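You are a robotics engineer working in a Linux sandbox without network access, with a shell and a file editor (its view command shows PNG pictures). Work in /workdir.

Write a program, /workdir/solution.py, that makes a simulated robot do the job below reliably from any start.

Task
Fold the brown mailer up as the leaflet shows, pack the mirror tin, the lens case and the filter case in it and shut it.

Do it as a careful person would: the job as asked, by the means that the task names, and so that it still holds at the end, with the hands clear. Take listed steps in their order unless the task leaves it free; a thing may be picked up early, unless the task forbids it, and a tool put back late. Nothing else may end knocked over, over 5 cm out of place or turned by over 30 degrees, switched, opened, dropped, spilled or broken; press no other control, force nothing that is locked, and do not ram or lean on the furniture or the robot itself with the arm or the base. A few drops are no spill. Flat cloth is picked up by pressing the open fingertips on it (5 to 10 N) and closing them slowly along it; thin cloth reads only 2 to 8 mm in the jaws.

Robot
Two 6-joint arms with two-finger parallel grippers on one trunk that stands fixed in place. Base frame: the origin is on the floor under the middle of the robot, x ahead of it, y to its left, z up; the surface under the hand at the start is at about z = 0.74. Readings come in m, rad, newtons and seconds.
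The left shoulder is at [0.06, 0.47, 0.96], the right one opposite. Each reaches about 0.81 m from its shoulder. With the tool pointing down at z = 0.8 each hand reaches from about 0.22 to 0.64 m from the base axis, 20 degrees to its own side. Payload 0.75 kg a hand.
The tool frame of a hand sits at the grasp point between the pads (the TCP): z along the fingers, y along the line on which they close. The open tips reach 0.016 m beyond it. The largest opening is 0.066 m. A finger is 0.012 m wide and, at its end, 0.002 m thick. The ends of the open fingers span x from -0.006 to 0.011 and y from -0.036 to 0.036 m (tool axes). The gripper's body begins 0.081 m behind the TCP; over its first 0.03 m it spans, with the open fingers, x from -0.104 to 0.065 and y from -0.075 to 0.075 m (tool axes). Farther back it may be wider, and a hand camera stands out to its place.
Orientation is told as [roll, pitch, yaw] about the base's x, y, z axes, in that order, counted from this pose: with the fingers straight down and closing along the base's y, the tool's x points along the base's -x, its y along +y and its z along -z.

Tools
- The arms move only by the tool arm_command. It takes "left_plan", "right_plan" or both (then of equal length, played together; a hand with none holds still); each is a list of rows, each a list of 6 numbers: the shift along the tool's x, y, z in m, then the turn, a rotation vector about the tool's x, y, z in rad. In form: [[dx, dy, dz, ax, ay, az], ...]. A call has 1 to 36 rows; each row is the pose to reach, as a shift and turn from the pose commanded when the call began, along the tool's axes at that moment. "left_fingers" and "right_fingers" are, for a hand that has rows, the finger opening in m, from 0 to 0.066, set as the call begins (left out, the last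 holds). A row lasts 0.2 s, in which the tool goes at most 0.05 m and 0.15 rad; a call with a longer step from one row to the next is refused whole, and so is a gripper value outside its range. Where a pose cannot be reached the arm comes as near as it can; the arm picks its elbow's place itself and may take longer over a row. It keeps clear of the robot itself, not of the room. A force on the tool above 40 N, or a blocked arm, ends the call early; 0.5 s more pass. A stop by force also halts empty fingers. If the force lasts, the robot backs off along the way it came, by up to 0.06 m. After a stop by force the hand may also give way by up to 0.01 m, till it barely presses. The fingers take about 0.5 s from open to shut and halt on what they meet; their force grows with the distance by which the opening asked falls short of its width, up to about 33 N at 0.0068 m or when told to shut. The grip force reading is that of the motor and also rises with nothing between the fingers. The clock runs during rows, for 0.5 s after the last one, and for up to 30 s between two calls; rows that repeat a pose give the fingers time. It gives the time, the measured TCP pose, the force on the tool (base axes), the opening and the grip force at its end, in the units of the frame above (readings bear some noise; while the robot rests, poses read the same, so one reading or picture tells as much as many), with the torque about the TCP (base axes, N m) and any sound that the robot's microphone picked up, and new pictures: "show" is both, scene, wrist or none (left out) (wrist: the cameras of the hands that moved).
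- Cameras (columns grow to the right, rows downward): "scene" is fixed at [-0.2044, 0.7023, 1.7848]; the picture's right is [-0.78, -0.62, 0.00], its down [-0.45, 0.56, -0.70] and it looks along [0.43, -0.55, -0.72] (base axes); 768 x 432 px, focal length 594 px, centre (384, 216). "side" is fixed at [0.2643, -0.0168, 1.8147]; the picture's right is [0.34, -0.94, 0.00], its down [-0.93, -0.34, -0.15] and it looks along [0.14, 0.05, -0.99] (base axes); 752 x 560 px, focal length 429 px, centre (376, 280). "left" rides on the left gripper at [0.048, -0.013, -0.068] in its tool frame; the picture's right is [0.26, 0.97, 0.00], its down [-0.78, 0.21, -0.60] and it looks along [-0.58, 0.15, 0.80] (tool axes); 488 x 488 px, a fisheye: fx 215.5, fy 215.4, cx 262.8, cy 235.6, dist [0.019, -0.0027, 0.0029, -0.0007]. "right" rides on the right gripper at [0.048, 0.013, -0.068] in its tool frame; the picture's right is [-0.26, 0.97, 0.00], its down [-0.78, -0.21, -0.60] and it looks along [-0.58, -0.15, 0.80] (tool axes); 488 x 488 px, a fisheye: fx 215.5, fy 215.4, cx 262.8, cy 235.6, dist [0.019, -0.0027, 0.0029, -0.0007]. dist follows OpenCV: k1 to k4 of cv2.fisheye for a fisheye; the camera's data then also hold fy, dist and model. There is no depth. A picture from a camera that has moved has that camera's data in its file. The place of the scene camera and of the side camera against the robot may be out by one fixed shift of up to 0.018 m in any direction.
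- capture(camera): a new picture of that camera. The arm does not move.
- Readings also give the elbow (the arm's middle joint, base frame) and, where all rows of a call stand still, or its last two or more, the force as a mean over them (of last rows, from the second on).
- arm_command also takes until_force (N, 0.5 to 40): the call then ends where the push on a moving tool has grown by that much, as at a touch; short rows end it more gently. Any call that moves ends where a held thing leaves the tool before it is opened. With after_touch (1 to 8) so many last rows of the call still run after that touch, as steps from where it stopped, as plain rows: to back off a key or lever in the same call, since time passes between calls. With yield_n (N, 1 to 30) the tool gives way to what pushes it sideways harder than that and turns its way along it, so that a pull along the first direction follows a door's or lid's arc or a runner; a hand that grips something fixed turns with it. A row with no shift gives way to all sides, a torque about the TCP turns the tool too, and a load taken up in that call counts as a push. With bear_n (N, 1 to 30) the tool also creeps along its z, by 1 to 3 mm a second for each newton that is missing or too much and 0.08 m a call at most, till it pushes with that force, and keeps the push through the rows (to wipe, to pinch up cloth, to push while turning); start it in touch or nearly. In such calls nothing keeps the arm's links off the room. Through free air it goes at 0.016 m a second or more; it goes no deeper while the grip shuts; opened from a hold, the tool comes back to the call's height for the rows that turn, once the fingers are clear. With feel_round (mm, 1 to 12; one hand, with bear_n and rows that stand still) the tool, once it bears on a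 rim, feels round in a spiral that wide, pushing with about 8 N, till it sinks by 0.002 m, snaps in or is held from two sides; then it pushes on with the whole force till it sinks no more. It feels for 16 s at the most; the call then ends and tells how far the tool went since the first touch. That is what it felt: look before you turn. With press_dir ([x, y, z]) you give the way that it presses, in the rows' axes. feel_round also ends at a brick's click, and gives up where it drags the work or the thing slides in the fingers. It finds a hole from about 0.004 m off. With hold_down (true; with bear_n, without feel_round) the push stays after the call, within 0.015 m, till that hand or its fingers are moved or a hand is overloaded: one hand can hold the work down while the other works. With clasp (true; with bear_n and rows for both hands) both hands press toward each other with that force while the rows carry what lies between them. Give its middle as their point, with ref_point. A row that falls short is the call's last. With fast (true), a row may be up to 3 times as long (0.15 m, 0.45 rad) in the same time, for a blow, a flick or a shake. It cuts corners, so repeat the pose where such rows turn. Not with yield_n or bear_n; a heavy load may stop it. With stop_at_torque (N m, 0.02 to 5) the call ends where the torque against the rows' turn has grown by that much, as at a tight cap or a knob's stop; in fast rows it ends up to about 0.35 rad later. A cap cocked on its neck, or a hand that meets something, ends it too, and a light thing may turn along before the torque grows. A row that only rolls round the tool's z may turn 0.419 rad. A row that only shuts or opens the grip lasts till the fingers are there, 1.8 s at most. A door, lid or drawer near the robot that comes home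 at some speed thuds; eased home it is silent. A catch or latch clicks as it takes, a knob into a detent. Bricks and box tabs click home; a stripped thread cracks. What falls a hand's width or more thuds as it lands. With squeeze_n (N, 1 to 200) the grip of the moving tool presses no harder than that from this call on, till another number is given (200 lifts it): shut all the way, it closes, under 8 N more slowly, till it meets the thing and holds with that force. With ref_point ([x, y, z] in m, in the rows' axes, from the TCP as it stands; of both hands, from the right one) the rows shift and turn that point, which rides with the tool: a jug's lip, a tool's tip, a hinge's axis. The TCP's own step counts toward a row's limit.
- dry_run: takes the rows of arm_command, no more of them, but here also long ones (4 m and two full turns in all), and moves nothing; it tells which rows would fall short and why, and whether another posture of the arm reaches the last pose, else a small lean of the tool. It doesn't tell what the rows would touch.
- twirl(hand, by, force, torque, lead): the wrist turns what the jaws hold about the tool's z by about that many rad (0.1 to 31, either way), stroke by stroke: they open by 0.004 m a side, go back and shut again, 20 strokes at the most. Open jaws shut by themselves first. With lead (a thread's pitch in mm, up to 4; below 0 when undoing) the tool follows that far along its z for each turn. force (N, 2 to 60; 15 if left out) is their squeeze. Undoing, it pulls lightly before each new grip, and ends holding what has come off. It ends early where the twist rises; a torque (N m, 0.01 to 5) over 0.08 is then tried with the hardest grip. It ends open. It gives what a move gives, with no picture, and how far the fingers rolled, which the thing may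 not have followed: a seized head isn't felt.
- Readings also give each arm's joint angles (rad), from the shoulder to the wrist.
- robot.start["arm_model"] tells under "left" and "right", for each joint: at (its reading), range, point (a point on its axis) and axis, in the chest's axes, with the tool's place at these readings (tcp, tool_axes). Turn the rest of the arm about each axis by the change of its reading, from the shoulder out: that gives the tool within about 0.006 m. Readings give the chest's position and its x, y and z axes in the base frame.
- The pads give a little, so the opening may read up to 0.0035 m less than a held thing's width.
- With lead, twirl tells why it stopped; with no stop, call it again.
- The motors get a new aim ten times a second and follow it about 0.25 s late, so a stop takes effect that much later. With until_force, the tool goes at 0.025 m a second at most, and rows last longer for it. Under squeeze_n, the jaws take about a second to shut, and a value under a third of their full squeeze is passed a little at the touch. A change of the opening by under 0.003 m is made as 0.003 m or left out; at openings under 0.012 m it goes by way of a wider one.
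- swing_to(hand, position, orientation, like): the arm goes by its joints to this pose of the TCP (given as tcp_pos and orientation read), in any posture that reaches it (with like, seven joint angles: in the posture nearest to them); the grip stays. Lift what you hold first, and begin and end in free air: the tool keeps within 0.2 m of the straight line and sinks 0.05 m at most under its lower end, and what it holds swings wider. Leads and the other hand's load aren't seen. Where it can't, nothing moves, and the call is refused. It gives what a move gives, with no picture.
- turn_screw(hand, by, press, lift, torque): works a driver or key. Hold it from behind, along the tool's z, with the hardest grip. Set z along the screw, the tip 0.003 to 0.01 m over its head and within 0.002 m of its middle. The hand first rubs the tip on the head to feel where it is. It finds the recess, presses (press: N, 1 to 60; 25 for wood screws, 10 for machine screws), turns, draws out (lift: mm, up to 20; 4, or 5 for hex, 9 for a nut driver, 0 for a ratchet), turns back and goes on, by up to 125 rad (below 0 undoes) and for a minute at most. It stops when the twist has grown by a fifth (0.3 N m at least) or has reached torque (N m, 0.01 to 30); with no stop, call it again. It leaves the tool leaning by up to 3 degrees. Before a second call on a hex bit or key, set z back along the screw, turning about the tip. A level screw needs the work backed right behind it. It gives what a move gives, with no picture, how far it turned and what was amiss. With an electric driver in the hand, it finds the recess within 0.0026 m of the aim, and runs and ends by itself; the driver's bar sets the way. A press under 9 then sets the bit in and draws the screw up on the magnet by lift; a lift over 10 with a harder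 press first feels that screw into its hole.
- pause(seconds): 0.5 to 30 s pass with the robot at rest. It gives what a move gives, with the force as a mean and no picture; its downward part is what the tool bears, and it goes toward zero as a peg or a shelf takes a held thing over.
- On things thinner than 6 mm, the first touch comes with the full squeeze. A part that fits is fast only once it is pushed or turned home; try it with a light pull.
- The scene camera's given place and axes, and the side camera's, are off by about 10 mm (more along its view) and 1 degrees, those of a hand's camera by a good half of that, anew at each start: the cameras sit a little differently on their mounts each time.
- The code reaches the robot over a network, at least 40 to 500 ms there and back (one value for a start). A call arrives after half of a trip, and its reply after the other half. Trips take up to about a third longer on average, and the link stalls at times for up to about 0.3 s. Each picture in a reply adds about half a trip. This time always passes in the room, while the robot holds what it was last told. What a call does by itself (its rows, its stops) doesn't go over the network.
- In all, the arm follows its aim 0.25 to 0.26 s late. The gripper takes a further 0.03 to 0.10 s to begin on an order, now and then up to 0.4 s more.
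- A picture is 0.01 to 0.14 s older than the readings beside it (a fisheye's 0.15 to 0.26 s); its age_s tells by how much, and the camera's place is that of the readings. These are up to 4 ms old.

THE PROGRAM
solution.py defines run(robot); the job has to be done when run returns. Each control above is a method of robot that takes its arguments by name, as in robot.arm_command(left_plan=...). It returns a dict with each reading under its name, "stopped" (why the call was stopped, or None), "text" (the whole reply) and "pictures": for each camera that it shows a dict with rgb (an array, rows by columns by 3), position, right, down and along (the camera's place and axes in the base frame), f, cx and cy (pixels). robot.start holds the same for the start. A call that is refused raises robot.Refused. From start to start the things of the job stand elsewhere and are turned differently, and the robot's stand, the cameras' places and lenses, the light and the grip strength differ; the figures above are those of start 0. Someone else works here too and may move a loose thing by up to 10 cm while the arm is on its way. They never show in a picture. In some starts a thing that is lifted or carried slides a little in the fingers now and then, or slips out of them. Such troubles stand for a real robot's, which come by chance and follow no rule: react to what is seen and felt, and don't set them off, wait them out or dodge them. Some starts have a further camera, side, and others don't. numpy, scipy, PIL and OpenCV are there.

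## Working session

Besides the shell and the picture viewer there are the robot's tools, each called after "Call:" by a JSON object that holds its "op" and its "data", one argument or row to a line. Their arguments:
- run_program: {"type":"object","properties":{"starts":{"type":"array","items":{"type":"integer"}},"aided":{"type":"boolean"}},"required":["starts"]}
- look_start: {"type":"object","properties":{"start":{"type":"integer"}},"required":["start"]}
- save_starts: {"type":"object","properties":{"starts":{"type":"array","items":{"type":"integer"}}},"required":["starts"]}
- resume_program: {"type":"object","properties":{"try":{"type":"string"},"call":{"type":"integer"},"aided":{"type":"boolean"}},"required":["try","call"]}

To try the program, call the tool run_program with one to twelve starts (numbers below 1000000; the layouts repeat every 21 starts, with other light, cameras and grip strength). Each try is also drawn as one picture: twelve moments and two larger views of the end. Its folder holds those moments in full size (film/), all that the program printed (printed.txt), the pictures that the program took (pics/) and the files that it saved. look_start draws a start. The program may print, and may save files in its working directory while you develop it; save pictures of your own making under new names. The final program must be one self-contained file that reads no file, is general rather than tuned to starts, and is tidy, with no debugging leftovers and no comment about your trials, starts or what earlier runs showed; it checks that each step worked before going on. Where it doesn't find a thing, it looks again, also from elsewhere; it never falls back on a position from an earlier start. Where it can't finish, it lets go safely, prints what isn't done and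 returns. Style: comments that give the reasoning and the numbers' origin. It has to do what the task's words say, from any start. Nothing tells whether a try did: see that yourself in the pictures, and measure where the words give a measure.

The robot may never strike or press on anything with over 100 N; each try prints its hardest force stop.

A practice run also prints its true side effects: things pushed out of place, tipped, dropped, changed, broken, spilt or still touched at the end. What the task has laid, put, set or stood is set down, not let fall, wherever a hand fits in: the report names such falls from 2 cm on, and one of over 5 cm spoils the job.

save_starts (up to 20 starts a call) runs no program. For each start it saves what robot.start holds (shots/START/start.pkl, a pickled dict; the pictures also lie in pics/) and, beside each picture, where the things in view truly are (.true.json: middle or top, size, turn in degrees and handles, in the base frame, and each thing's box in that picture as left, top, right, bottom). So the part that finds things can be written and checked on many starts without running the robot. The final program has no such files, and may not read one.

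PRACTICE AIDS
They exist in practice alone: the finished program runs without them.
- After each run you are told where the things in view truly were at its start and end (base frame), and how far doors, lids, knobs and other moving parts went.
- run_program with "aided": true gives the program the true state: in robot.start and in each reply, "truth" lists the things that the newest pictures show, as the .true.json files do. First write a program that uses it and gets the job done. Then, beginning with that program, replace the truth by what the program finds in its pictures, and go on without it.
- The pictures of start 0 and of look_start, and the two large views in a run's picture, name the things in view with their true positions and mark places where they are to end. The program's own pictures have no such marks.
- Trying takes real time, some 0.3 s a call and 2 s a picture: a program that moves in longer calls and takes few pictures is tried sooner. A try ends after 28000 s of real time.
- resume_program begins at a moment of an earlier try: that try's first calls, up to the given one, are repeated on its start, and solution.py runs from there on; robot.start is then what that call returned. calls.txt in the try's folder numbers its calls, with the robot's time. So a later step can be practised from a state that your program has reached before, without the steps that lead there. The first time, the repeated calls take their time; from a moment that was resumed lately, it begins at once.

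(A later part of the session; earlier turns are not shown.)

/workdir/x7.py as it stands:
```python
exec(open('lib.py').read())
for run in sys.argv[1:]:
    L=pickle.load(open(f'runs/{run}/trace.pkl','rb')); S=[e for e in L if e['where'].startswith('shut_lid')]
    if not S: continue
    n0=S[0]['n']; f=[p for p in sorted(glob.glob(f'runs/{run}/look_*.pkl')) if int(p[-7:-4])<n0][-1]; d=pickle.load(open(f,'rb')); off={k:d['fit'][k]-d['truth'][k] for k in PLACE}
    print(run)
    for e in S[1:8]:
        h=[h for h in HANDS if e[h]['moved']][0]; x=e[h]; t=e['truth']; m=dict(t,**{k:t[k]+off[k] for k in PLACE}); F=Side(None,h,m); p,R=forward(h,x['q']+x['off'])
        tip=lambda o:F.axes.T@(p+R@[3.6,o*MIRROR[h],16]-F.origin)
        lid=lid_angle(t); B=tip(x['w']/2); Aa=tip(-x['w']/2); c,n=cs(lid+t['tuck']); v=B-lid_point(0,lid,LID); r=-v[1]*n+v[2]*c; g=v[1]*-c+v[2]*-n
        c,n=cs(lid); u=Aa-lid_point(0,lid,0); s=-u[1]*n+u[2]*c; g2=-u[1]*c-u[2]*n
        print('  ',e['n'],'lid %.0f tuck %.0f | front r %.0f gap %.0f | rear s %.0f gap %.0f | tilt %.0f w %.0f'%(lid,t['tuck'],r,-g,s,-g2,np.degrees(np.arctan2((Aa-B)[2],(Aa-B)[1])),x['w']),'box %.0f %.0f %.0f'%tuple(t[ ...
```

```bash
cd /workdir; sed -i 's/for e in S\[1:8\]:/for e in S[0:6]:/' x7.py; python3 x7.py 060_start{21,25,27,28,29,33,34,37,38,39} | cut -c1-130; python3 x12.py 060
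```

```text
060_start21
   518 lid 2 tuck 48 | front r 22 gap 25 | rear s 131 gap 59 | tilt 0 w 58 box 0 0 0 lag [1.0, -1.0, -1.0]
   519 lid 48 tuck 92 | front r 26 gap 4 | rear s 60 gap 13 | tilt -1 w 58 box 0 0 0 lag [2.0, -0.0, -1.0]
   520 lid 54 tuck 119 | front r 27 gap 2 | rear s 41 gap 10 | tilt -0 w 59 box 0 0 0 lag [2.0, 3.0, -1.0]
   521 lid 44 tuck 121 | front r 63 gap -4 | rear s 39 gap 1 | tilt 18 w 59 box 1 0 0 lag [6.0, 13.0, 6.0]
   522 lid 36 tuck 117 | front r 62 gap -4 | rear s 39 gap -0 | tilt 7 w 61 box -12 -2 3 lag [2.0, 20.0, 13.0]
   524 lid 33 tuck 122 | front r 61 gap -2 | rear s 35 gap 1 | tilt 3 w 60 box -28 -4 2 lag [-1.0, 13.0, 27.0]
060_start25
   497 lid -8 tuck 51 | front r 21 gap 26 | rear s 141 gap 57 | tilt -0 w 58 box 0 0 0 lag [-1.0, 0.0, -1.0]
   498 lid 47 tuck 92 | front r 26 gap 4 | rear s 59 gap 13 | tilt -1 w 58 box 0 0 0 lag [2.0, 0.0, -2.0]
   499 lid 55 tuck 118 | front r 23 gap 1 | rear s 42 gap 12 | tilt -0 w 59 box 0 0 0 lag [2.0, 2.0, 0.0]
   500 lid 34 tuck 111 | front r 69 gap -23 | rear s 37 gap -0 | tilt 18 w 58 box -2 0 0 lag [6.0, 15.0, 8.0]
   501 lid 26 tuck 110 | front r 68 gap -22 | rear s 37 gap -0 | tilt 7 w 60 box -15 -2 2 lag [4.0, 24.0, 14.0]
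   504 lid 24 tuck 126 | front r 76 gap -11 | rear s 23 gap -1 | tilt 2 w 59 box -40 -4 -1 lag [-1.0, 9.0, 19.0]
060_start27
   522 lid 2 tuck 45 | front r 24 gap 21 | rear s 129 gap 56 | tilt -0 w 58 box 0 -1 0 lag [-1.0, -4.0, -3.0]
   523 lid 35 tuck 100 | front r 47 gap 2 | rear s 60 gap 1 | tilt -0 w 59 box 0 -1 0 lag [2.0, 2.0, -2.0]
   524 lid 36 tuck 122 | front r 53 gap 2 | rear s 39 gap 1 | tilt 0 w 58 box 0 -1 0 lag [4.0, 8.0, -1.0]
   525 lid 35 tuck 123 | front r 55 gap 2 | rear s 38 gap 1 | tilt 0 w 58 box 0 -1 0 lag [4.0, 8.0, -2.0]
   526 lid 31 tuck 105 | front r 67 gap -32 | rear s 39 gap 1 | tilt 18 w 59 box -1 -1 0 lag [5.0, 18.0, 11.0]
   527 lid 25 tuck 101 | front r 66 gap -31 | rear s 39 gap 0 | tilt 8 w 62 box -9 -2 4 lag [4.0, 30.0, 16.0]
060_start28
   509 lid -6 tuck 44 | front r 24 gap 28 | rear s 142 gap 61 | tilt -0 w 58 box 0 0 0 lag [0.0, 0.0, 3.0]
   510 lid 43 tuck 94 | front r 36 gap 4 | rear s 62 gap 6 | tilt -1 w 58 box 0 0 0 lag [1.0, -2.0, -1.0]
   511 lid 45 tuck 118 | front r 41 gap 3 | rear s 42 gap 3 | tilt -0 w 58 box 0 0 0 lag [4.0, 2.0, -2.0]
   512 lid 37 tuck 115 | front r 66 gap -14 | rear s 40 gap 1 | tilt 18 w 58 box 0 0 0 lag [5.0, 14.0, 10.0]
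   513 lid 33 tuck 114 | front r 63 gap -7 | rear s 41 gap 0 | tilt 7 w 61 box -9 -1 4 lag [4.0, 23.0, 16.0]
   515 lid 33 tuck 121 | front r 62 gap -4 | rear s 35 gap 1 | tilt 3 w 60 box -28 -7 4 lag [-1.0, 14.0, 28.0]
060_start29
   507 lid -5 tuck 51 | front r 23 gap 24 | rear s 138 gap 55 | tilt -0 w 58 box 0 0 0 lag [-1.0, -2.0, -1.0]
   508 lid 48 tuck 94 | front r 25 gap 4 | rear s 59 gap 14 | tilt -0 w 58 box 0 0 0 lag [1.0, 1.0, -2.0]
   509 lid 50 tuck 122 | front r 34 gap 1 | rear s 38 gap 8 | tilt -0 w 58 box 0 0 -1 lag [3.0, 5.0, -3.0]
   510 lid 40 tuck 118 | front r 67 gap -12 | rear s 36 gap 1 | tilt 18 w 59 box 0 0 -1 lag [6.0, 16.0, 6.0]
   511 lid 36 tuck 118 | front r 62 gap -5 | rear s 37 gap 1 | tilt 7 w 61 box -9 -4 3 lag [4.0, 25.0, 12.0]
   513 lid 33 tuck 124 | front r 62 gap -4 | rear s 32 gap 2 | tilt 2 w 59 box -29 -11 0 lag [-1.0, 13.0, 26.0]
060_start33
   547 lid 2 tuck 48 | front r 23 gap 25 | rear s 131 gap 57 | tilt -0 w 58 box 0 0 0 lag [-0.0, -1.0, -0.0]
   548 lid 43 tuck 99 | front r 35 gap 3 | rear s 58 gap 7 | tilt -1 w 58 box 0 0 0 lag [0.0, 1.0, -4.0]
   549 lid 41 tuck 124 | front r 50 gap 3 | rear s 36 gap 1 | tilt -0 w 58 box 0 0 0 lag [4.0, 7.0, -6.0]
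   550 lid 37 tuck 119 | front r 68 gap -14 | rear s 37 gap 1 | tilt 18 w 56 box 0 0 0 lag [6.0, 18.0, 8.0]
   551 lid 35 tuck 120 | front r 64 gap -3 | rear s 37 gap -2 | tilt 7 w 60 box -10 -3 5 lag [3.0, 24.0, 10.0]
   553 lid 33 tuck 122 | front r 64 gap -3 | rear s 33 gap -1 | tilt 3 w 60 box -29 -10 2 lag [-2.0, 12.0, 25.0]
060_start34
   521 lid -9 tuck 49 | front r 24 gap 26 | rear s 144 gap 56 | tilt -0 w 57 box 0 -1 0 lag [1.0, -1.0, 1.0]
   522 lid 49 tuck 93 | front r 24 gap 3 | rear s 58 gap 13 | tilt -1 w 58 box 0 -1 0 lag [1.0, 0.0, -4.0]
   523 lid 58 tuck 115 | front r 23 gap 3 | rear s 43 gap 8 | tilt -1 w 58 box 1 -1 0 lag [0.0, -1.0, -3.0]
   524 lid 60 tuck 122 | front r 45 gap 2 | rear s 37 gap 3 | tilt 17 w 58 box 1 -1 0 lag [3.0, 9.0, -1.0]
   525 lid 75 tuck 102 | front r 15 gap 6 | rear s 47 gap 4 | tilt 5 w 58 box -4 0 2 lag [3.0, 8.0, -1.0]
   527 lid 93 tuck 88 | front r -7 gap 4 | rear s 47 gap 4 | tilt -0 w 58 box -13 -2 1 lag [1.0, 1.0, 1.0]
060_start37
   545 lid 2 tuck 50 | front r 21 gap 22 | rear s 128 gap 57 | tilt -0 w 58 box 0 0 0 lag [3.0, -1.0, -4.0]
   546 lid 48 tuck 91 | front r 27 gap 5 | rear s 61 gap 11 | tilt -1 w 58 box 0 0 0 lag [1.0, -2.0, -2.0]
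   547 lid 52 tuck 118 | front r 36 gap 3 | rear s 39 gap 3 | tilt -1 w 59 box 0 0 0 lag [3.0, 1.0, -7.0]
   548 lid 40 tuck 122 | front r 65 gap -9 | rear s 38 gap 2 | tilt 18 w 57 box 0 0 0 lag [5.0, 16.0, 8.0]
   549 lid 42 tuck 125 | front r 56 gap 3 | rear s 35 gap 1 | tilt 6 w 60 box -13 -3 5 lag [3.0, 20.0, 9.0]
   551 lid 65 tuck 124 | front r 26 gap 5 | rear s 37 gap 2 | tilt 1 w 59 box -22 -9 4 lag [-2.0, 6.0, 16.0]
060_start38
   512 lid -6 tuck 49 | front r 21 gap 24 | rear s 138 gap 57 | tilt -0 w 58 box 0 0 0 lag [-0.0, -1.0, -2.0]
   513 lid 37 tuck 96 | front r 42 gap 2 | rear s 63 gap 5 | tilt -0 w 58 box 0 0 0 lag [-0.0, 1.0, 1.0]
   514 lid 40 tuck 119 | front r 46 gap 0 | rear s 40 gap 4 | tilt -0 w 58 box 0 0 0 lag [3.0, 7.0, -0.0]
   515 lid 37 tuck 114 | front r 65 gap -17 | rear s 39 gap 3 | tilt 18 w 59 box 0 0 0 lag [5.0, 17.0, 11.0]
   516 lid 35 tuck 114 | front r 61 gap -7 | rear s 40 gap 2 | tilt 7 w 61 box -11 -3 5 lag [2.0, 23.0, 15.0]
   518 lid 32 tuck 120 | front r 61 gap -6 | rear s 35 gap 2 | tilt 3 w 60 box -29 -8 4 lag [-2.0, 14.0, 29.0]
060_start39
   523 lid 2 tuck 50 | front r 25 gap 26 | rear s 134 gap 56 | tilt -0 w 58 box 0 0 0 lag [1.0, -3.0, 2.0]
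   524 lid 45 tuck 95 | front r 30 gap 4 | rear s 60 gap 11 | tilt -0 w 58 box 0 0 0 lag [0.0, 1.0, -1.0]
   525 lid 50 tuck 120 | front r 31 gap 3 | rear s 41 gap 9 | tilt -0 w 59 box 0 0 0 lag [1.0, 4.0, -0.0]
   526 lid 38 tuck 116 | front r 68 gap -14 | rear s 37 gap 0 | tilt 18 w 59 box 0 0 0 lag [5.0, 15.0, 7.0]
   527 lid 34 tuck 114 | front r 66 gap -8 | rear s 38 gap -1 | tilt 7 w 62 box -10 -2 4 lag [3.0, 23.0, 12.0]
   529 lid 31 tuck 121 | front r 66 gap -6 | rear s 33 gap -1 | tilt 3 w 60 box -28 -6 3 lag [-1.0, 14.0, 26.0]
060_start21 277 r b87.5 f89.9 l-13 w-2 fe94 be93 o89.3 t98 i33 [0.0, 0.0, -0.0] pinch t76 end o90 t81 click
060_start33 298 r b88.0 f89.2 l-12 w-3 fe94 be94 o89.7 t98 i35 [1.0, -0.0, -1.0] pinch t70 end o90 t75 
060_start29 285 r b87.5 f88.7 l-8 w-2 fe94 be94 o90.5 t99 i26 [0.0, 1.0, 2.0] pinch t71 end o90 t78 
060_start38 290 r b87.7 f89.3 l-10 w-2 fe94 be94 o90.5 t99 i30 [-1.0, 0.0, 0.0] pinch t71 end o90 t84 click
060_start25 275 r b87.3 f89.0 l-10 w-3 fe94 be94 o90.5 t99 i27 [-1.0, 0.0, 1.0] pinch t70 end o90 t77 
060_start27 282 r b87.3 f90.0 l-10 w-2 fe94 be94 o90.5 t99 i27 [-2.0, 1.0, 2.0] pinch t71 end o90 t75 
060_start34 285 r b87.5 f88.4 l-13 w-2 fe94 be94 o90.5 t99 i22 [1.0, 1.0, 2.0] pinch t71 end o90 t80 click
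060_start37 305 r b87.0 f89.4 l-4 w-2 fe96 be94 o90.6 t99 i30 [0.0, 0.0, 1.0] pinch t71 end o90 t80 click
060_start39 275 r b87.8 f88.8 l-6 w-2 fe96 be95 o90.6 t99 i27 [0.0, 1.0, 1.0] pinch t71 end o90 t82 click
060_start28 285 r b88.4 f89.4 l-9 w-2 fe95 be94 o90.6 t100 i26 [-0.0, 1.0, 2.0] pinch t74 end o90 t76 
060_start29 356 l b88.6 f89.7 l-8 w-1 fe95 be94 o90.6 t100 i26 [0.0, -0.0, 1.0] pinch t72 end o90 t85 click
060_start28 356 l b88.5 f89.4 l-9 w0 fe94 be90 o90.5 t100 i21 [-2.0, 1.0, 3.0] pinch t70 end o90 t78 
060_start34 354 l b88.6 f89.8 l-12 w0 fe94 be91 o90.5 t100 i22 [-0.0, 1.0, 1.0] pinch t70 end o90 t79 
060_start38 359 l b88.7 f89.8 l-10 w0 fe94 be91 o90.5 t100 i29 [1.0, -0.0, 1.0] pinch t71 end o90 t78 
060_start39 344 l b88.6 f89.7 l-5 w0 fe95 be91 o90.5 t100 i23 [-0.0, 1.0, 1.0] pinch t71 end o90 t81 click
060_start27 353 l b88.5 f90.4 l-10 w-0 fe93 be90 o90.5 t100 i23 [0.0, -0.0, 1.0] pinch t70 end o90 t80 click
060_start37 374 l b88.6 f89.6 l-4 w1 fe94 be91 o90.5 t100 i27 [-1.0, -0.0, 1.0] pinch t71 end o90 t80 click
060_start21 346 l b88.6 f89.5 l-12 w0 fe94 be91 o90.5 t100 i27 [-1.0, 1.0, 2.0] pinch t71 end o90 t78 
060_start25 346 l b88.5 f89.6 l-10 w-1 fe94 be91 o90.5 t100 i24 [0.0, 1.0, 2.0] pinch t72 end o90 t87 click
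060_start33 369 l b88.5 f89.6 l-11 w0 fe93 be90 o90.5 t100 i24 [-1.0, 1.0, 1.0] pinch t71 end o90 t80 click
```

```bash
cd /workdir && ls && wc -l src/*.py && cat src/g_fold.py
```

```text
build.py
calib003.pkl
chk.py
dev
e60.py
ed.py
fake.py
geom0.py
jl.py
lg.py
lib.py
mk.py
mont.py
pics
runs
shots
showtruth.py
solution.py
src
src_056
src_057
src_058
src_059
start0
t1.py
t10.py
t11.py
t12.py
t13.py
t14.py
t15.py
t16.py
t17.py
t18.py
t19.py
t2.py
t20.py
t21.py
t22.py
t23.py
t24.py
t3.py
t4.py
t5.py
t6.py
t7.py
t8.py
t9.py
tr.py
u1.py
u10.py
u2.py
u3.py
u4.py
u5.py
u6.py
u7.py
u8.py
u9.py
v
w1.py
w2.py
w3.py
w4.py
w5.py
w6.py
w7.py
w8.py
w9.py
x1.py
x10.py
x11.py
x12.py
x13.py
x14.py
x15.py
x16.py
x2.py
x3.py
x4.py
x5.py
x6.py
x7.py
x8.py
x9.py
   69 src/a_head.py
  284 src/b_arm.py
  125 src/c_model.py
   57 src/d_view.py
  284 src/e_fit.py
  126 src/f_move.py
  462 src/g_fold.py
  424 src/h_job.py
   31 src/z_dev.py
    4 src/z_e2.py
   79 src/z_exp1.py
 1945 total
# ----------------------------------------------------------------------------------------------------------- folding
#
# A crease resists with about 1 N m for each metre, and springs back by about half: folded to 50 degrees it rests near
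# 15, from 100 near 50, from 170 near 90. Held for ten seconds it rests some 10 degrees farther. So each panel is
# folded well past square. The pads do not slide on card, so a fingertip keeps to its panel's own arc.
# In each step F is the hand that folds and G the hand that holds the mailer down. A step returns the angles at which
# it should have left the creases; the pictures then tell whether it did.


@contextmanager
def holding_flat(G, x, y, R, force, fingers, height):
    """Bears on flat card meanwhile. The hand comes and goes a little from the front, past the upright lid."""
    over, near, on = G.tip([x, y - 16, height], R), G.tip([x, y, 16], R), G.tip([x, y, 5], R)
    G.go(over, fingers, travel=True)
    G.go([near, on, G.tip([x, y, 5], R, 0, -force * UP)], step=15)
    yield
    G.go([on, near, over], step=30)


def crease_by_edge(F, crease, y, reach, angle):
    """Raises a flap that lies flat by friction: the outer pad presses on its free edge and takes it along its arc.

    A fingertip is too blunt to get under 3 mm card, but it does get under the flap as this leaves it.
    """
    R, out, foot = aim(0, 85, 90), A([1., 0, 0]), A([crease, y, 0.])

    def at(p, push=(0, 0, 0)):
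        return F.tip(foot + p, R, -OPEN / 2, push)

    F.go(at(out * (reach + 9) + 90 * UP), OPEN, travel=True)
    F.go(at(out * (reach + 9) + 10 * UP), step=30)
    F.go([at(out * (reach + 9)), at(out * (reach + 9), -7 * UP)], step=5, hold=1)
    foot[2] = np.clip(F.where(-OPEN / 2)[2], -4, 2)     # the tip's height is read to 3 mm only, so the table is felt
    plan = [at(out * (reach + 9), -3 * UP)] + [at(out * reach, -3 * UP - 3 * out)]
    plan += [at(out * reach, -3 * UP - 8 * out)] * 2 + [at(out * reach, -8 * out)]
    for c, s in map(cs, np.arange(5, angle + 1, 5)):
        plan.append(at(out * (reach * c + CARD / 2 * s) + UP * reach * s, -8 * (out * c + UP * s)))
    F.go(plan, step=6, hold=8)
    F.go([at(out * (reach + 12) + 45 * UP), at(out * (reach + 25) + 80 * UP)])


def wall_point(side, x, angle, r, behind):
    """A point r from the crease of the front (side -1) or back wall (+1), so far behind its middle plane."""
    c, s = cs(angle)
    return A([x, side * (HALF_WIDTH + r * c + behind * s), CARD / 2 + r * s - behind * c])


def crease_wing(F, G, mailer):
    """A lid wing is the way in under the lid, by which the back wall is raised."""
    with holding_flat(G, 40, 172, aim(10, 62), 18, 0, 90):
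        crease_by_edge(F, WING_CREASE, 172, WING, 50)
    return {F.hand + ' wing': 16}


# The back wall's angle, and for the finger under the lid: its x, its slope, the hand's turn about the crease and the
# wrist's rise. The hand flattens as it gets room, lags in its turn to spare the wrist, and rises to clear the table.
LIFT = A([(0, 94, 29, 0, 0), (7, 92, 28, 6, 0), (14, 86, 24, 11, 0), (22, 78, 18, 18, 0), (35, 72, 10, 28, 0),
          (70, 72, 6, 56, 0), (90, 72, 0, 75, 0), (110, 72, -8, 83, 5), (130, 72, -14, 86, 12), (155, 72, -24, 86, 21)])


def under_lid(F, angle, r, force=0.):
    x, slope, turn, lift = (np.interp(angle, LIFT[:, 0], LIFT[:, i]) for i in (1, 2, 3, 4))
    c, s = cs(angle)
    return F.tip(wall_point(1, x, angle, r, 0), rot_y(-lift) @ rot_x(turn) @ aim(0, slope, 90), -OPEN / 2,
                 force * A([0, -s, c]))


def lift_back(F, G, mailer):
    """While the pull is upward the base itself has to be held; the holder comes from the front to clear the lid."""
    with holding_flat(G, 35, 0, aim(-72, 50), 16, OPEN, 60):
        if mailer['back'] < 12:
            chisel = aim(0, 29, 90)
            F.go(F.tip([145, 170, 70], chisel, -OPEN / 2), OPEN, travel=True)
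            F.go(F.tip([145, 170, 12], chisel, -OPEN / 2))
            F.go([F.tip([x, y, z], chisel, -OPEN / 2) for x, y, z in ((140, 168, 2), (120, 168, 1), (94, 166, 2))], step=8)
        else:
            F.go([backed(under_lid(F, mailer['back'] - 8, 115), 70, up) for up in (40, 0)], OPEN, travel=True)
            F.go(under_lid(F, mailer['back'] - 8, 115))
        F.go([under_lid(F, angle, 115, 1.5) for angle in (7, 14, 22, 35, 50, 65, 80, 93) if angle > mailer['back']], step=10)
        F.go([under_lid(F, angle, 115) for angle in (80, 65, 50, 34)], step=15)
        F.go([backed(under_lid(F, 34, 115), 80), backed(under_lid(F, 34, 115), 90, 60)], step=30)
    return dict(back=40)


def fold_back(F, G, mailer):
    """The lid now comes down over the base, so the holder stands aside, on the side wall's crease."""
    start, r = min(mailer['back'], 85), 100
    with holding_flat(G, 147, 10, aim(0, 55), 24, OPEN, 55):
        F.go([backed(under_lid(F, start - 12, r), 90, up) for up in (50, 0)], OPEN, travel=True)
        F.go(under_lid(F, start - 12, r))
        # Past about 150 degrees the ears bear on the side walls and stop it.
        F.go([under_lid(F, angle, r, 2) for angle in (50, 65, 80, 95, 110, 122, 134, 144, 152) if angle > start], step=12)
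        F.rig.call('pause', seconds=15)
        F.go([under_lid(F, angle, r) for angle in (135, 120, 105, 90, 75, 68)], step=15)
        F.go(backed(under_lid(F, 68, r), 95))
    return dict(back=85, lid=10)


def crease_front(F, G, mailer):
    """One fingertip stands on the base by the crease, the other grips the front wall's edge, and the hand tips over."""
    def stand(z, tilt, force=0., inside=4., half=OPEN / 2):
        return F.tip([22, inside - HALF_WIDTH, z], rot_x(tilt) @ aim(0, 90), -half, -force * UP)

    F.go(stand(100, 2.4), OPEN, travel=True)
    F.go(stand(12, 2.4), step=30)
    F.go([stand(3, 2.4), stand(3, 2.4, 16)], step=5, hold=1)
    F.go(stand(3, 2.4, 16), WALL - 4, hold=5, squeeze_n=15)
    half = F.rig.opening(F.hand) / 2
    F.go(stand(3, -32, 16, 4 - OPEN / 2 + half, half), turn=3.5, hold=6)
    F.go(stand(3, -10, 10, 4 - OPEN / 2 + half, half), turn=6)
    F.go([stand(3, -10), stand(3, -10), stand(70, -10)], OPEN, squeeze_n=200)
    return dict(front=12)


def behind_front(F, x, opening, angle, force=0., out=0.):
    """Up to 85 degrees the front pad carries the wall's edge; from there its tip pushes on the wall's face."""
    c, s = cs(angle)
    R = rot_x(np.interp(angle, (30, 80, 100, 170), (15, 12, 12, 25))) @ aim(0, 78)
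    under = np.interp(angle, (12, 45), (10, 8))
    if angle <= 85:
        p = A([x, -HALF_WIDTH - WALL * c - CARD / 2 * s - out + under * .22, WALL * s - under])
    else:
        p = wall_point(-1, x, angle, 48, CARD / 2) + [0, -out, 1.3]
    push = np.interp(angle, (12, 40), (0, 1)) * A([0, s, c]) + np.interp(angle, (45, 80), (1.7, 0)) * A([0, c, -s])
    return F.tip(p, R, opening / 2, force * push)


def lift_front(F, G, mailer):
    at, start = partial(behind_front, F, 35, OPEN), max(12, mailer['front'] - 3)
    with holding_flat(G, 60, -15, aim(0, 58), 22, 0, 110):
        F.go(backed(at(start, out=9), 0, 70), OPEN, travel=True)
        F.go(at(start, out=9), step=15)
        F.go([at(angle, 3) for angle in (start, start, 20, 28, 36, 45, 55, 65, 75, 85, 97) if angle >= start], step=8)
        F.go([at(85), at(65), at(45, out=8), backed(at(45, out=8), 0, 50)], step=15)
    return dict(front=43)


def fold_front(F, G, mailer):
    """The wall now comes down over the base, so the holder stands aside, and the push is as near it as can be."""
    at, start = partial(behind_front, F, -30, 24), min(mailer['front'], 85)
    with holding_flat(G, 149, 0, aim(0, 52), 27, OPEN, 100):
        F.go([F.tip([60, -75, 110], aim(0, 70)), backed(at(start, out=8), 0, 40)], 24, travel=True)
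        F.go(at(start, out=8))
        F.go([at(angle, 3) for angle in (38, 50, 62, 74, 85, 95, 105, 115, 130, 142, 155, 165) if angle > start], step=8)
        F.rig.call('pause', seconds=15)
        F.go([at(angle) for angle in (150, 135, 120, 100)] + [at(100, out=16), backed(at(100, out=20), 0, 60)], step=12)
    return {'front': 90, 'left front ear': -25, 'right front ear': -25}     # the side walls have bent the ears back


def swing_flap(F, at, pinch, start):
    """Folds an ear or a wing: one finger takes it round, then both pinch it flat on its panel. Gives the pinch's width.

    at(angle, opening, force) is the waypoint with the leading fingertip on the flap, pinch the one about the panel.
    From 110 degrees on the other finger backs the panel, which the flap would else push out of square.
    """
    p, R, way = at(0, 24, 1.)
    behind = p - way * (14 - .85 * start), R        # clear of the flap's edge, which moves 0.85 mm for each degree
    F.go(backed(behind, 60, 20), 24, travel=True)
    F.go(behind)
    F.go([at(angle, 54, 1.5) for angle in (10, 30, 50, 70, 90, 108)], 54, step=10)
    for angle, opening in ((115, 35), (135, 28), (152, 20)):
        F.go(at(angle, opening, 1.5), opening, step=5, squeeze_n=15)
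    F.go(pinch, 2, step=7, hold=9)
    width = F.rig.opening(F.hand)
    F.go([pinch, pinch, at(130, 54), at(110, 54), at(90, 54), backed(at(80, 54), 60)], 54, step=12, squeeze_n=200)
    return width


def finger_gap(angle):
    """From a flap's middle plane to the fingertip: at first the pad's length meets the flap's edge, then the tip."""
    return np.interp(angle, (-30, 25, 60, 130, 170), (14, 5, 2, 1.5, 1.5))


def holding_base(G):
    """An ear jams on the side wall if its own wall leans in past square. This holder prevents that as well: the back of
    its half open finger stops the front wall, the end of its rail stops the lid."""
    return holding_flat(G, 22, -13, aim(0, 58), 18, 30, 110)


def fold_ear(wall, F, G, mailer):
    # The hand lies flat under the lid's wing for the back ear; for the front ear its wrist needs it steeper.
    side, height, R, start = (1, 32, aim(0, 26), 0) if wall == 'back' else (-1, 23, aim(5, 46), -27)
    foot = A([0, side * HALF_WIDTH, CARD / 2])

    def at(angle, opening, force=0.):
        c, s = cs(angle)
        gap = finger_gap(angle) + (side < 0) * np.interp(angle, (0, 40, 90, 150), (1, 4, 1, 0))
        lean = rot_x(side * (np.interp(angle, (60, 110), (np.clip(mailer[wall], 70, 86), 85)) - 90))
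        return F.tip(foot + lean @ [EAR_CREASE + 33 * c + gap * s, side * (gap * c - 33 * s), height],
                     lean @ R if side > 0 else R, side * opening / 2, force * A([-s, -side * c, 0]))

    with holding_base(G):
        width = swing_flap(F, at, F.tip(foot + [63, -side * CARD / 2, height], R), start)
    return {f'{F.hand} {wall} ear': 94 if 2 * CARD - .5 < width < 4 * CARD else 30}     # two cards, if it came along


@contextmanager
def holding_front(G, x, wall, force):
    """Pinches the front wall, sets it square and bears down on it meanwhile."""
    def at(z, y=-HALF_WIDTH, force=0.):
        return G.tip([x + (z - 42) * .3, y, z], aim(0, 60), 0, -force * UP)

    y, aside = wall_point(-1, 0, wall, 42, 0)[1], G.tip([170, -80, 110], aim(0, 60))
    G.go([aside, at(76, -80)], 30, travel=True)
    G.go([at(70, y), at(42, y)])
    G.go(at(42), 0, hold=4, squeeze_n=200)
    G.go(at(42, force=force), hold=1)
    yield
    G.go(at(42), hold=1)
    G.go(at(42), 30, hold=2)
    G.go([at(72), at(76, -80), aside], step=30)


def carry(goal, F, G, mailer):
    """Slides the mailer by its front wall, once no panel is left that lies flat."""
    with holding_front(F, -35, mailer['front'], 0):
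        F.anchor(goal)
    return goal


@contextmanager
def holding_ear(G, wall):
    """Pinches the back ear, or the finished side wall round it, and turns it till the back wall is nearly square.

    The top strip does not fold over the ear of a wall below 84 degrees, and from 91 on it meets the wall itself.
    Borne on with more than some 10 N, the ear would turn in the pads.
    """
    def at(wall, force=0.):
        lean = rot_x(wall - 90)
        return G.tip(A([EAR_CREASE, HALF_WIDTH, CARD / 2]) + lean @ [0, -26, 26], lean @ rot_x(30) @ aim(0, 90, -90), 0,
                     -force * UP)

    aside = G.tip([170, -30, 115], rot_x(20) @ aim(0, 80, -90))
    G.go([aside, backed(at(wall), 70)], 30, travel=True)
    G.go(at(wall))
    G.go(at(wall), 0, hold=4, squeeze_n=200)
    G.go(at(88, 6), step=4, turn=3.5, hold=1)
    yield
    G.go(at(88), hold=1)
    G.go(at(88), 30, hold=2)
    G.go([backed(at(88), 70), aside], step=30)


def lid_point(x, lid, s, inside=0.):
    """A point s along the lid from its crease and so far off its inner face; lid is 0 upright and 90 shut."""
    c, n = cs(lid)
    return A([x, HALF_WIDTH - s * n - inside * c, CARD / 2 + WALL + s * c - inside * n])


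def lean_lid(F, G, mailer):
    """Grips a wing, and twists the lid and then the wing back a little: a wing that leans in catches on the side wall.

    A push would bend the back wall rather than the lid, and spin the mailer.
    """
    def at(lid, wing=0., wall=mailer['back']):
        upright = rot_x(wall - 90 + lid)
        flap = upright @ rot_z(-wing)
        return F.tip(wall_point(1, 0, 180 - wall, WALL, 0) + upright @ [WING_CREASE, 0, 55] + flap @ [14, 0, 0],
                     flap @ aim(3, 14))

    lid = mailer['lid']
    with holding_base(G):
        F.go(backed(at(lid), 70), OPEN, travel=True)
        F.go(at(lid))
        F.go(at(lid), 0, hold=5, squeeze_n=200)
        if lid > 0:
            F.go(at(-36, 0, mailer['back'] + 5), step=8, turn=4, hold=5)
        F.go([at(-5), at(-5, -17)], step=8, turn=5, hold=5)
        F.go(at(-5))
        F.go([at(-5)] * 3 + [backed(at(-5), 70)], 44)
    return {'lid': -4, F.hand + ' wing': 0}


def crease_side(F, G, mailer):
    with holding_front(G, 50, mailer['front'], 16):
        crease_by_edge(F, HALF_LENGTH + OUTER + TOP, -25, INNER, 55)
    return {'front': 90, F.hand + ' top': 7, F.hand + ' inner': 7}


def on_inner(F, outer, top, inner, r, slope, opening=0., force=0., down=0.):
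    """The leading fingertip on the inner wall, r from its crease, for these angles of the side's three creases."""
    total = outer + top + inner
    x, z = (A([HALF_LENGTH, CARD / 2]) + OUTER * A(cs(outer)) + TOP * A(cs(outer + top)) + r * A(cs(total))
            + np.interp(total, (13, 75, 130, 170), (7, 3.7, 3.7, 1.5)) * A(cs(total - 90)))
    c, s = cs(total + 90)
    tilt = np.interp(outer, (0, 54, 74, 89), (0, 12, 12, 25))     # to the front, to clear the upright lid
    return F.tip([x, -12, z], rot_x(tilt) @ aim(0, slope, 90), opening / 2, force * A([c, 0, s]) - down * UP)


def lift_side(F, G, mailer):
    """A fingertip far out under the inner wall lifts the whole side, which then rests half way up."""
    at, R = partial(on_inner, F), aim(0, 50, 90)
    with holding_front(G, 50, mailer['front'], 16):
        F.go(F.tip([223, -15, 75], R), 0, travel=True)
        F.go([F.tip([223, -15, 10], R), F.tip([223, -15, 2.5], R)])
        F.go([F.tip([209, -15, 2.5], R), F.tip([204, -15, 14], R, 0, [-2, 0, 1]), at(0, 7, 38, 45, 50, 0, 2)], step=6)
        F.go([at(outer, 7, inner, 45, slope, 0, 2) for outer, inner, slope in (
            (8, 36, 50), (16, 32, 50), (26, 28, 50), (36, 26, 50), (47, 25, 55), (58, 25, 62), (70, 25, 72),
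            (82, 25, 76), (92, 25, 78))], step=12)
        F.go([at(outer, 3, 15, 45, slope) for outer, slope in ((75, 68), (55, 52), (30, 42))]
             + [backed(at(30, 3, 15, 45, 42), 40, 40)], step=25)
    return side_wall(F.hand, HALF_UP)


ASTRIDE = rot_x(23) @ aim(0, 90, 90)        # a finger on either side of a side wall, the hand clear of the upright lid


def roll_side(F, G, mailer):
    """Stands the outer wall up, rolls the inner wall over the ears and locks it."""
    def on_outer(angle):
        x, z = A([HALF_LENGTH, CARD / 2]) + 50 * A(cs(angle)) + 2 * A(cs(angle - 90))
        return F.tip([x, -12, z], aim(4, max(angle - 30, 27), 90), -15)

    outer, top, inner = (mailer[f'{F.hand} {strip}'] for strip in STRIPS)
    if top + inner < 60:
        # The push is close to the narrow top strip, so that this is folded too and not only the inner wall.
        opening, first = 40, on_inner(F, min(outer - 10, 45), 3, 15, 17, 40, 40)
        rising = [on_inner(F, angle, 5, 20, 17, slope, 40, 1.5) for angle, slope in ((45, 43), (60, 53), (75, 68), (91, 80))]
        rolling = (35, 28, 85), (60, 34, 88), (85, 42, 90)
    else:       # once it has been rolled, the inner wall lies too flat to stand the outer one up by
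        opening, first = 30, on_outer(outer - 14)
        rising, rolling = [on_outer(angle) for angle in (60, 75, 91)], [(85, 42, 90)]
    with holding_ear(G, mailer['back']):
        F.go(backed(first, 50, 30 if top + inner < 60 else 0), opening, travel=True)
        F.go(first)
        F.go(rising, step=8)
        F.go([on_inner(F, 91, *angles, 18, slope, opening, 2, 2) for *angles, slope in rolling], step=5)
        # With the other finger behind the outer wall, the hand wipes the inner wall down and pinches it at its foot.
        clicks = F.rig.clicks
        for z, opening in ((36, 36), (24, 34), (13, 32)):
            F.go(F.tip([83 + (36 - z) / 23, -8, z], ASTRIDE), opening, step=5)
        F.go(F.tip([90, -8, 12], ASTRIDE), 0, step=2, hold=5, squeeze_n=14)
    F.go(F.tip([87, -8, 13], ASTRIDE), 20, hold=2, squeeze_n=200)
    return dict(click_home(F, clicks), back=89)


def lock_side(F, G, mailer):
    """For a side wall that stands but was not heard to click."""
    F.go([F.tip([170, -25, 115], ASTRIDE), F.tip([88, -25, 105], ASTRIDE)], 40, travel=True)
    return click_home(F, F.rig.clicks)


def click_home(F, clicks):
    """The tab stands over its slot. Gripped at the top and rolled inward, the inner wall sinks till it clicks."""
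    def rolled(angle, force=0.):
        return F.tip(A([93., -8, 53]) + rot_y(-angle) @ [-3, 0, -4], rot_y(-angle) @ ASTRIDE, 0, -force * UP)

    F.go(F.tip([88, -8, 49], ASTRIDE), step=8, hold=1)
    F.go(rolled(0), 0, hold=8, squeeze_n=17)
    for angle in (8, 14, 20):       # farther, the hand only levers itself up
        F.go(rolled(angle, 6), turn=2.3, hold=1)
        if F.rig.clicks > clicks:
            break
    # A wall that has not caught springs open, and would wedge between half open fingers.
    F.go(rolled(angle), OPEN, hold=3, squeeze_n=200)
    F.go([rolled(10), F.tip([90, -25, 105], ASTRIDE), F.tip([170, -25, 115], ASTRIDE)])
    return side_wall(F.hand, LOCKED)


@contextmanager
def pressing_side(G, x):
    """Bears on a side wall's top strip meanwhile, from outside and low, which leaves the lid its way."""
    def at(x, z, force=0.):
        return G.tip([x, -12, z], aim(3, 24), 0, -force * UP)

    G.go(at(140, 100), 0, travel=True)
    G.go([at(x, 76), at(x, 65.5), at(x, 65.5, 23)], step=12, hold=1)
    yield
    G.go([at(x, 66), at(96, 78), at(170, 100)])


def seat_side(F, G, mailer):
    """The tab clicks with the top strip still 10 degrees short. A finger across its inner edge presses it level."""
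    with pressing_side(F, 79):
        F.rig.call('pause', seconds=1)
    return {}


def lid_angle(mailer):
    """0 upright and 90 shut, however the back wall leans."""
    return mailer['lid'] + mailer['back'] - 90


def tuck_point(x, lid, tuck, r, inside=0.):
    c, n = cs(lid + tuck)
    return lid_point(x, lid, LID) + [0, -r * n - inside * c, r * c - inside * n]


def fold_wing(F, G, mailer):
    lid = lid_angle(mailer)
    R = rot_x(lid) @ aim(0, 15)

    def at(angle, opening, force=0.):
        (c, s), gap = cs(angle), finger_gap(angle)
        return F.tip(lid_point(WING_CREASE + 33 * c + gap * s, lid, 48, 33 * s - gap * c), R, opening / 2,
                     force * A([-s, -c, 0]))

    with holding_front(G, -35, mailer['front'], 18):        # across the middle, near the push, or the mailer would spin
        swing_flap(F, at, F.tip(lid_point(55, lid, 48, CARD / 2), R), min(mailer[F.hand + ' wing'], 0) - 6)
    return {F.hand + ' wing': 94}


def fold_tuck(F, G, mailer):
    """A push would only tip the lid, whose crease is as soft. So the flap is gripped from the side and twisted.

    A lid that leans forward, as after it has sprung open, is first bent back by the same grip.
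    """
    def at(lid, angle, x=62):
        return F.tip(tuck_point(x, lid, angle, 35), rot_x(lid + angle) @ aim(0, 12, 180))

    lid, start = lid_angle(mailer), mailer['tuck']
    with pressing_side(G, 88.5):
        F.go(at(lid, start, 160), 40, travel=True)
        F.go(at(lid, start))
        F.go(at(lid, start), 0, hold=4, squeeze_n=200)
        if lid > 12:
            F.go([at(angle, start) for angle in np.linspace(lid, -36, 10)], hold=10)
            F.go([at(angle, start) for angle in (-24, -12, 0)])
            lid = 0
        F.go([at(lid, angle) for angle in np.linspace(start, 108, 11)], hold=10)
        F.go([at(lid, angle) for angle in (90, 75, 62, 54)])
        F.go(at(lid, 54), 24, hold=2)
        F.go(at(lid, 54, 160))
    return dict(lid=lid + 90 - mailer['back'], tuck=50)


def tucked(mailer):
    """The flap's tip reaches the front wall's top with the lid at 60 degrees; outside it would spring to 50."""
    return lid_angle(mailer) > 62 and mailer['tuck'] > 80


def shut_lid(F, G, mailer):
    """The front fingertip steers both creases by the flap till this is inside. The rear one presses the lid home."""
    x, opening = -30, 58        # toward the holder, so that the mailer does not spin

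    def on_flap(lid, tuck, force=0., drag=0., gap=3.):
        c, n = cs(lid + tuck)
        # The upright lid's far side is in reach of a flatter hand only. Later the camera has to clear the ridge, and
        # the hand tips to keep the rear finger just off the lid.
        R = rot_x(max(lid - 52, 0)) @ aim(np.interp(lid, (30, 60), (4, 0)), np.interp(lid, (0, 30), (40, 66)))
        return F.tip(tuck_point(x, lid, tuck, 31, -gap), R, opening / 2, force * A([0, -c, -n]) + drag * A([0, -n, c]))

    def on_lid(lid, s, tilt, force):
        c, n = cs(lid)
        return F.tip(lid_point(x, lid, s, -3), rot_x(tilt) @ aim(0, 66), -opening / 2, force * A([0, -c, -n]))

    lid, tuck, aside = lid_angle(mailer), mailer['tuck'], F.tip([170, 10, 215], aim(0, 66))
    if tucked(mailer):
        F.go([aside, backed(on_lid(lid, 60, 0, 0), 0, 30)], opening, travel=True)
    else:
        with pressing_side(G, 88.5):
            F.go([aside, on_flap(lid, tuck - 24, gap=14)], opening, travel=True)
            # The lid is let run ahead of the flap at first, or the fingertip would slide toward the crease.
            F.go([on_flap(lid + (44 - lid) * u + 8 * np.sin(np.pi * u), tuck + (92 - tuck) * u, 4 * min(3 * u, 1), u)
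                  for u in np.linspace(0, 1, 7)], step=8)
            # From 105 degrees on the flap passes inside the front wall; at 121 the wings stop it.
            F.go([on_flap(47, 104, 5.5, 1.5), on_flap(51, 115, 7, 2)], step=5, hold=2)
            F.go([on_flap(angle, 115, 7, 2.5) for angle in (57, 63, 69)], step=6, turn=4, hold=1)
            F.go([on_lid(70, 43, 13, 5), on_lid(72, 52, 8, 5), on_lid(76, 58, 4, 5)], step=5, turn=3)
    F.go([on_lid(82, 60, 2, 5), on_lid(88, 60, 0, 5), on_lid(92, 60, 0, 10)], step=6, hold=8)
    F.go([on_lid(90, 60, 0, 0), backed(on_lid(90, 60, 0, 0), 0, 70), F.tip([120, -20, 150], aim(0, 60))])
    return dict(lid=90, tuck=89, back=90)
```

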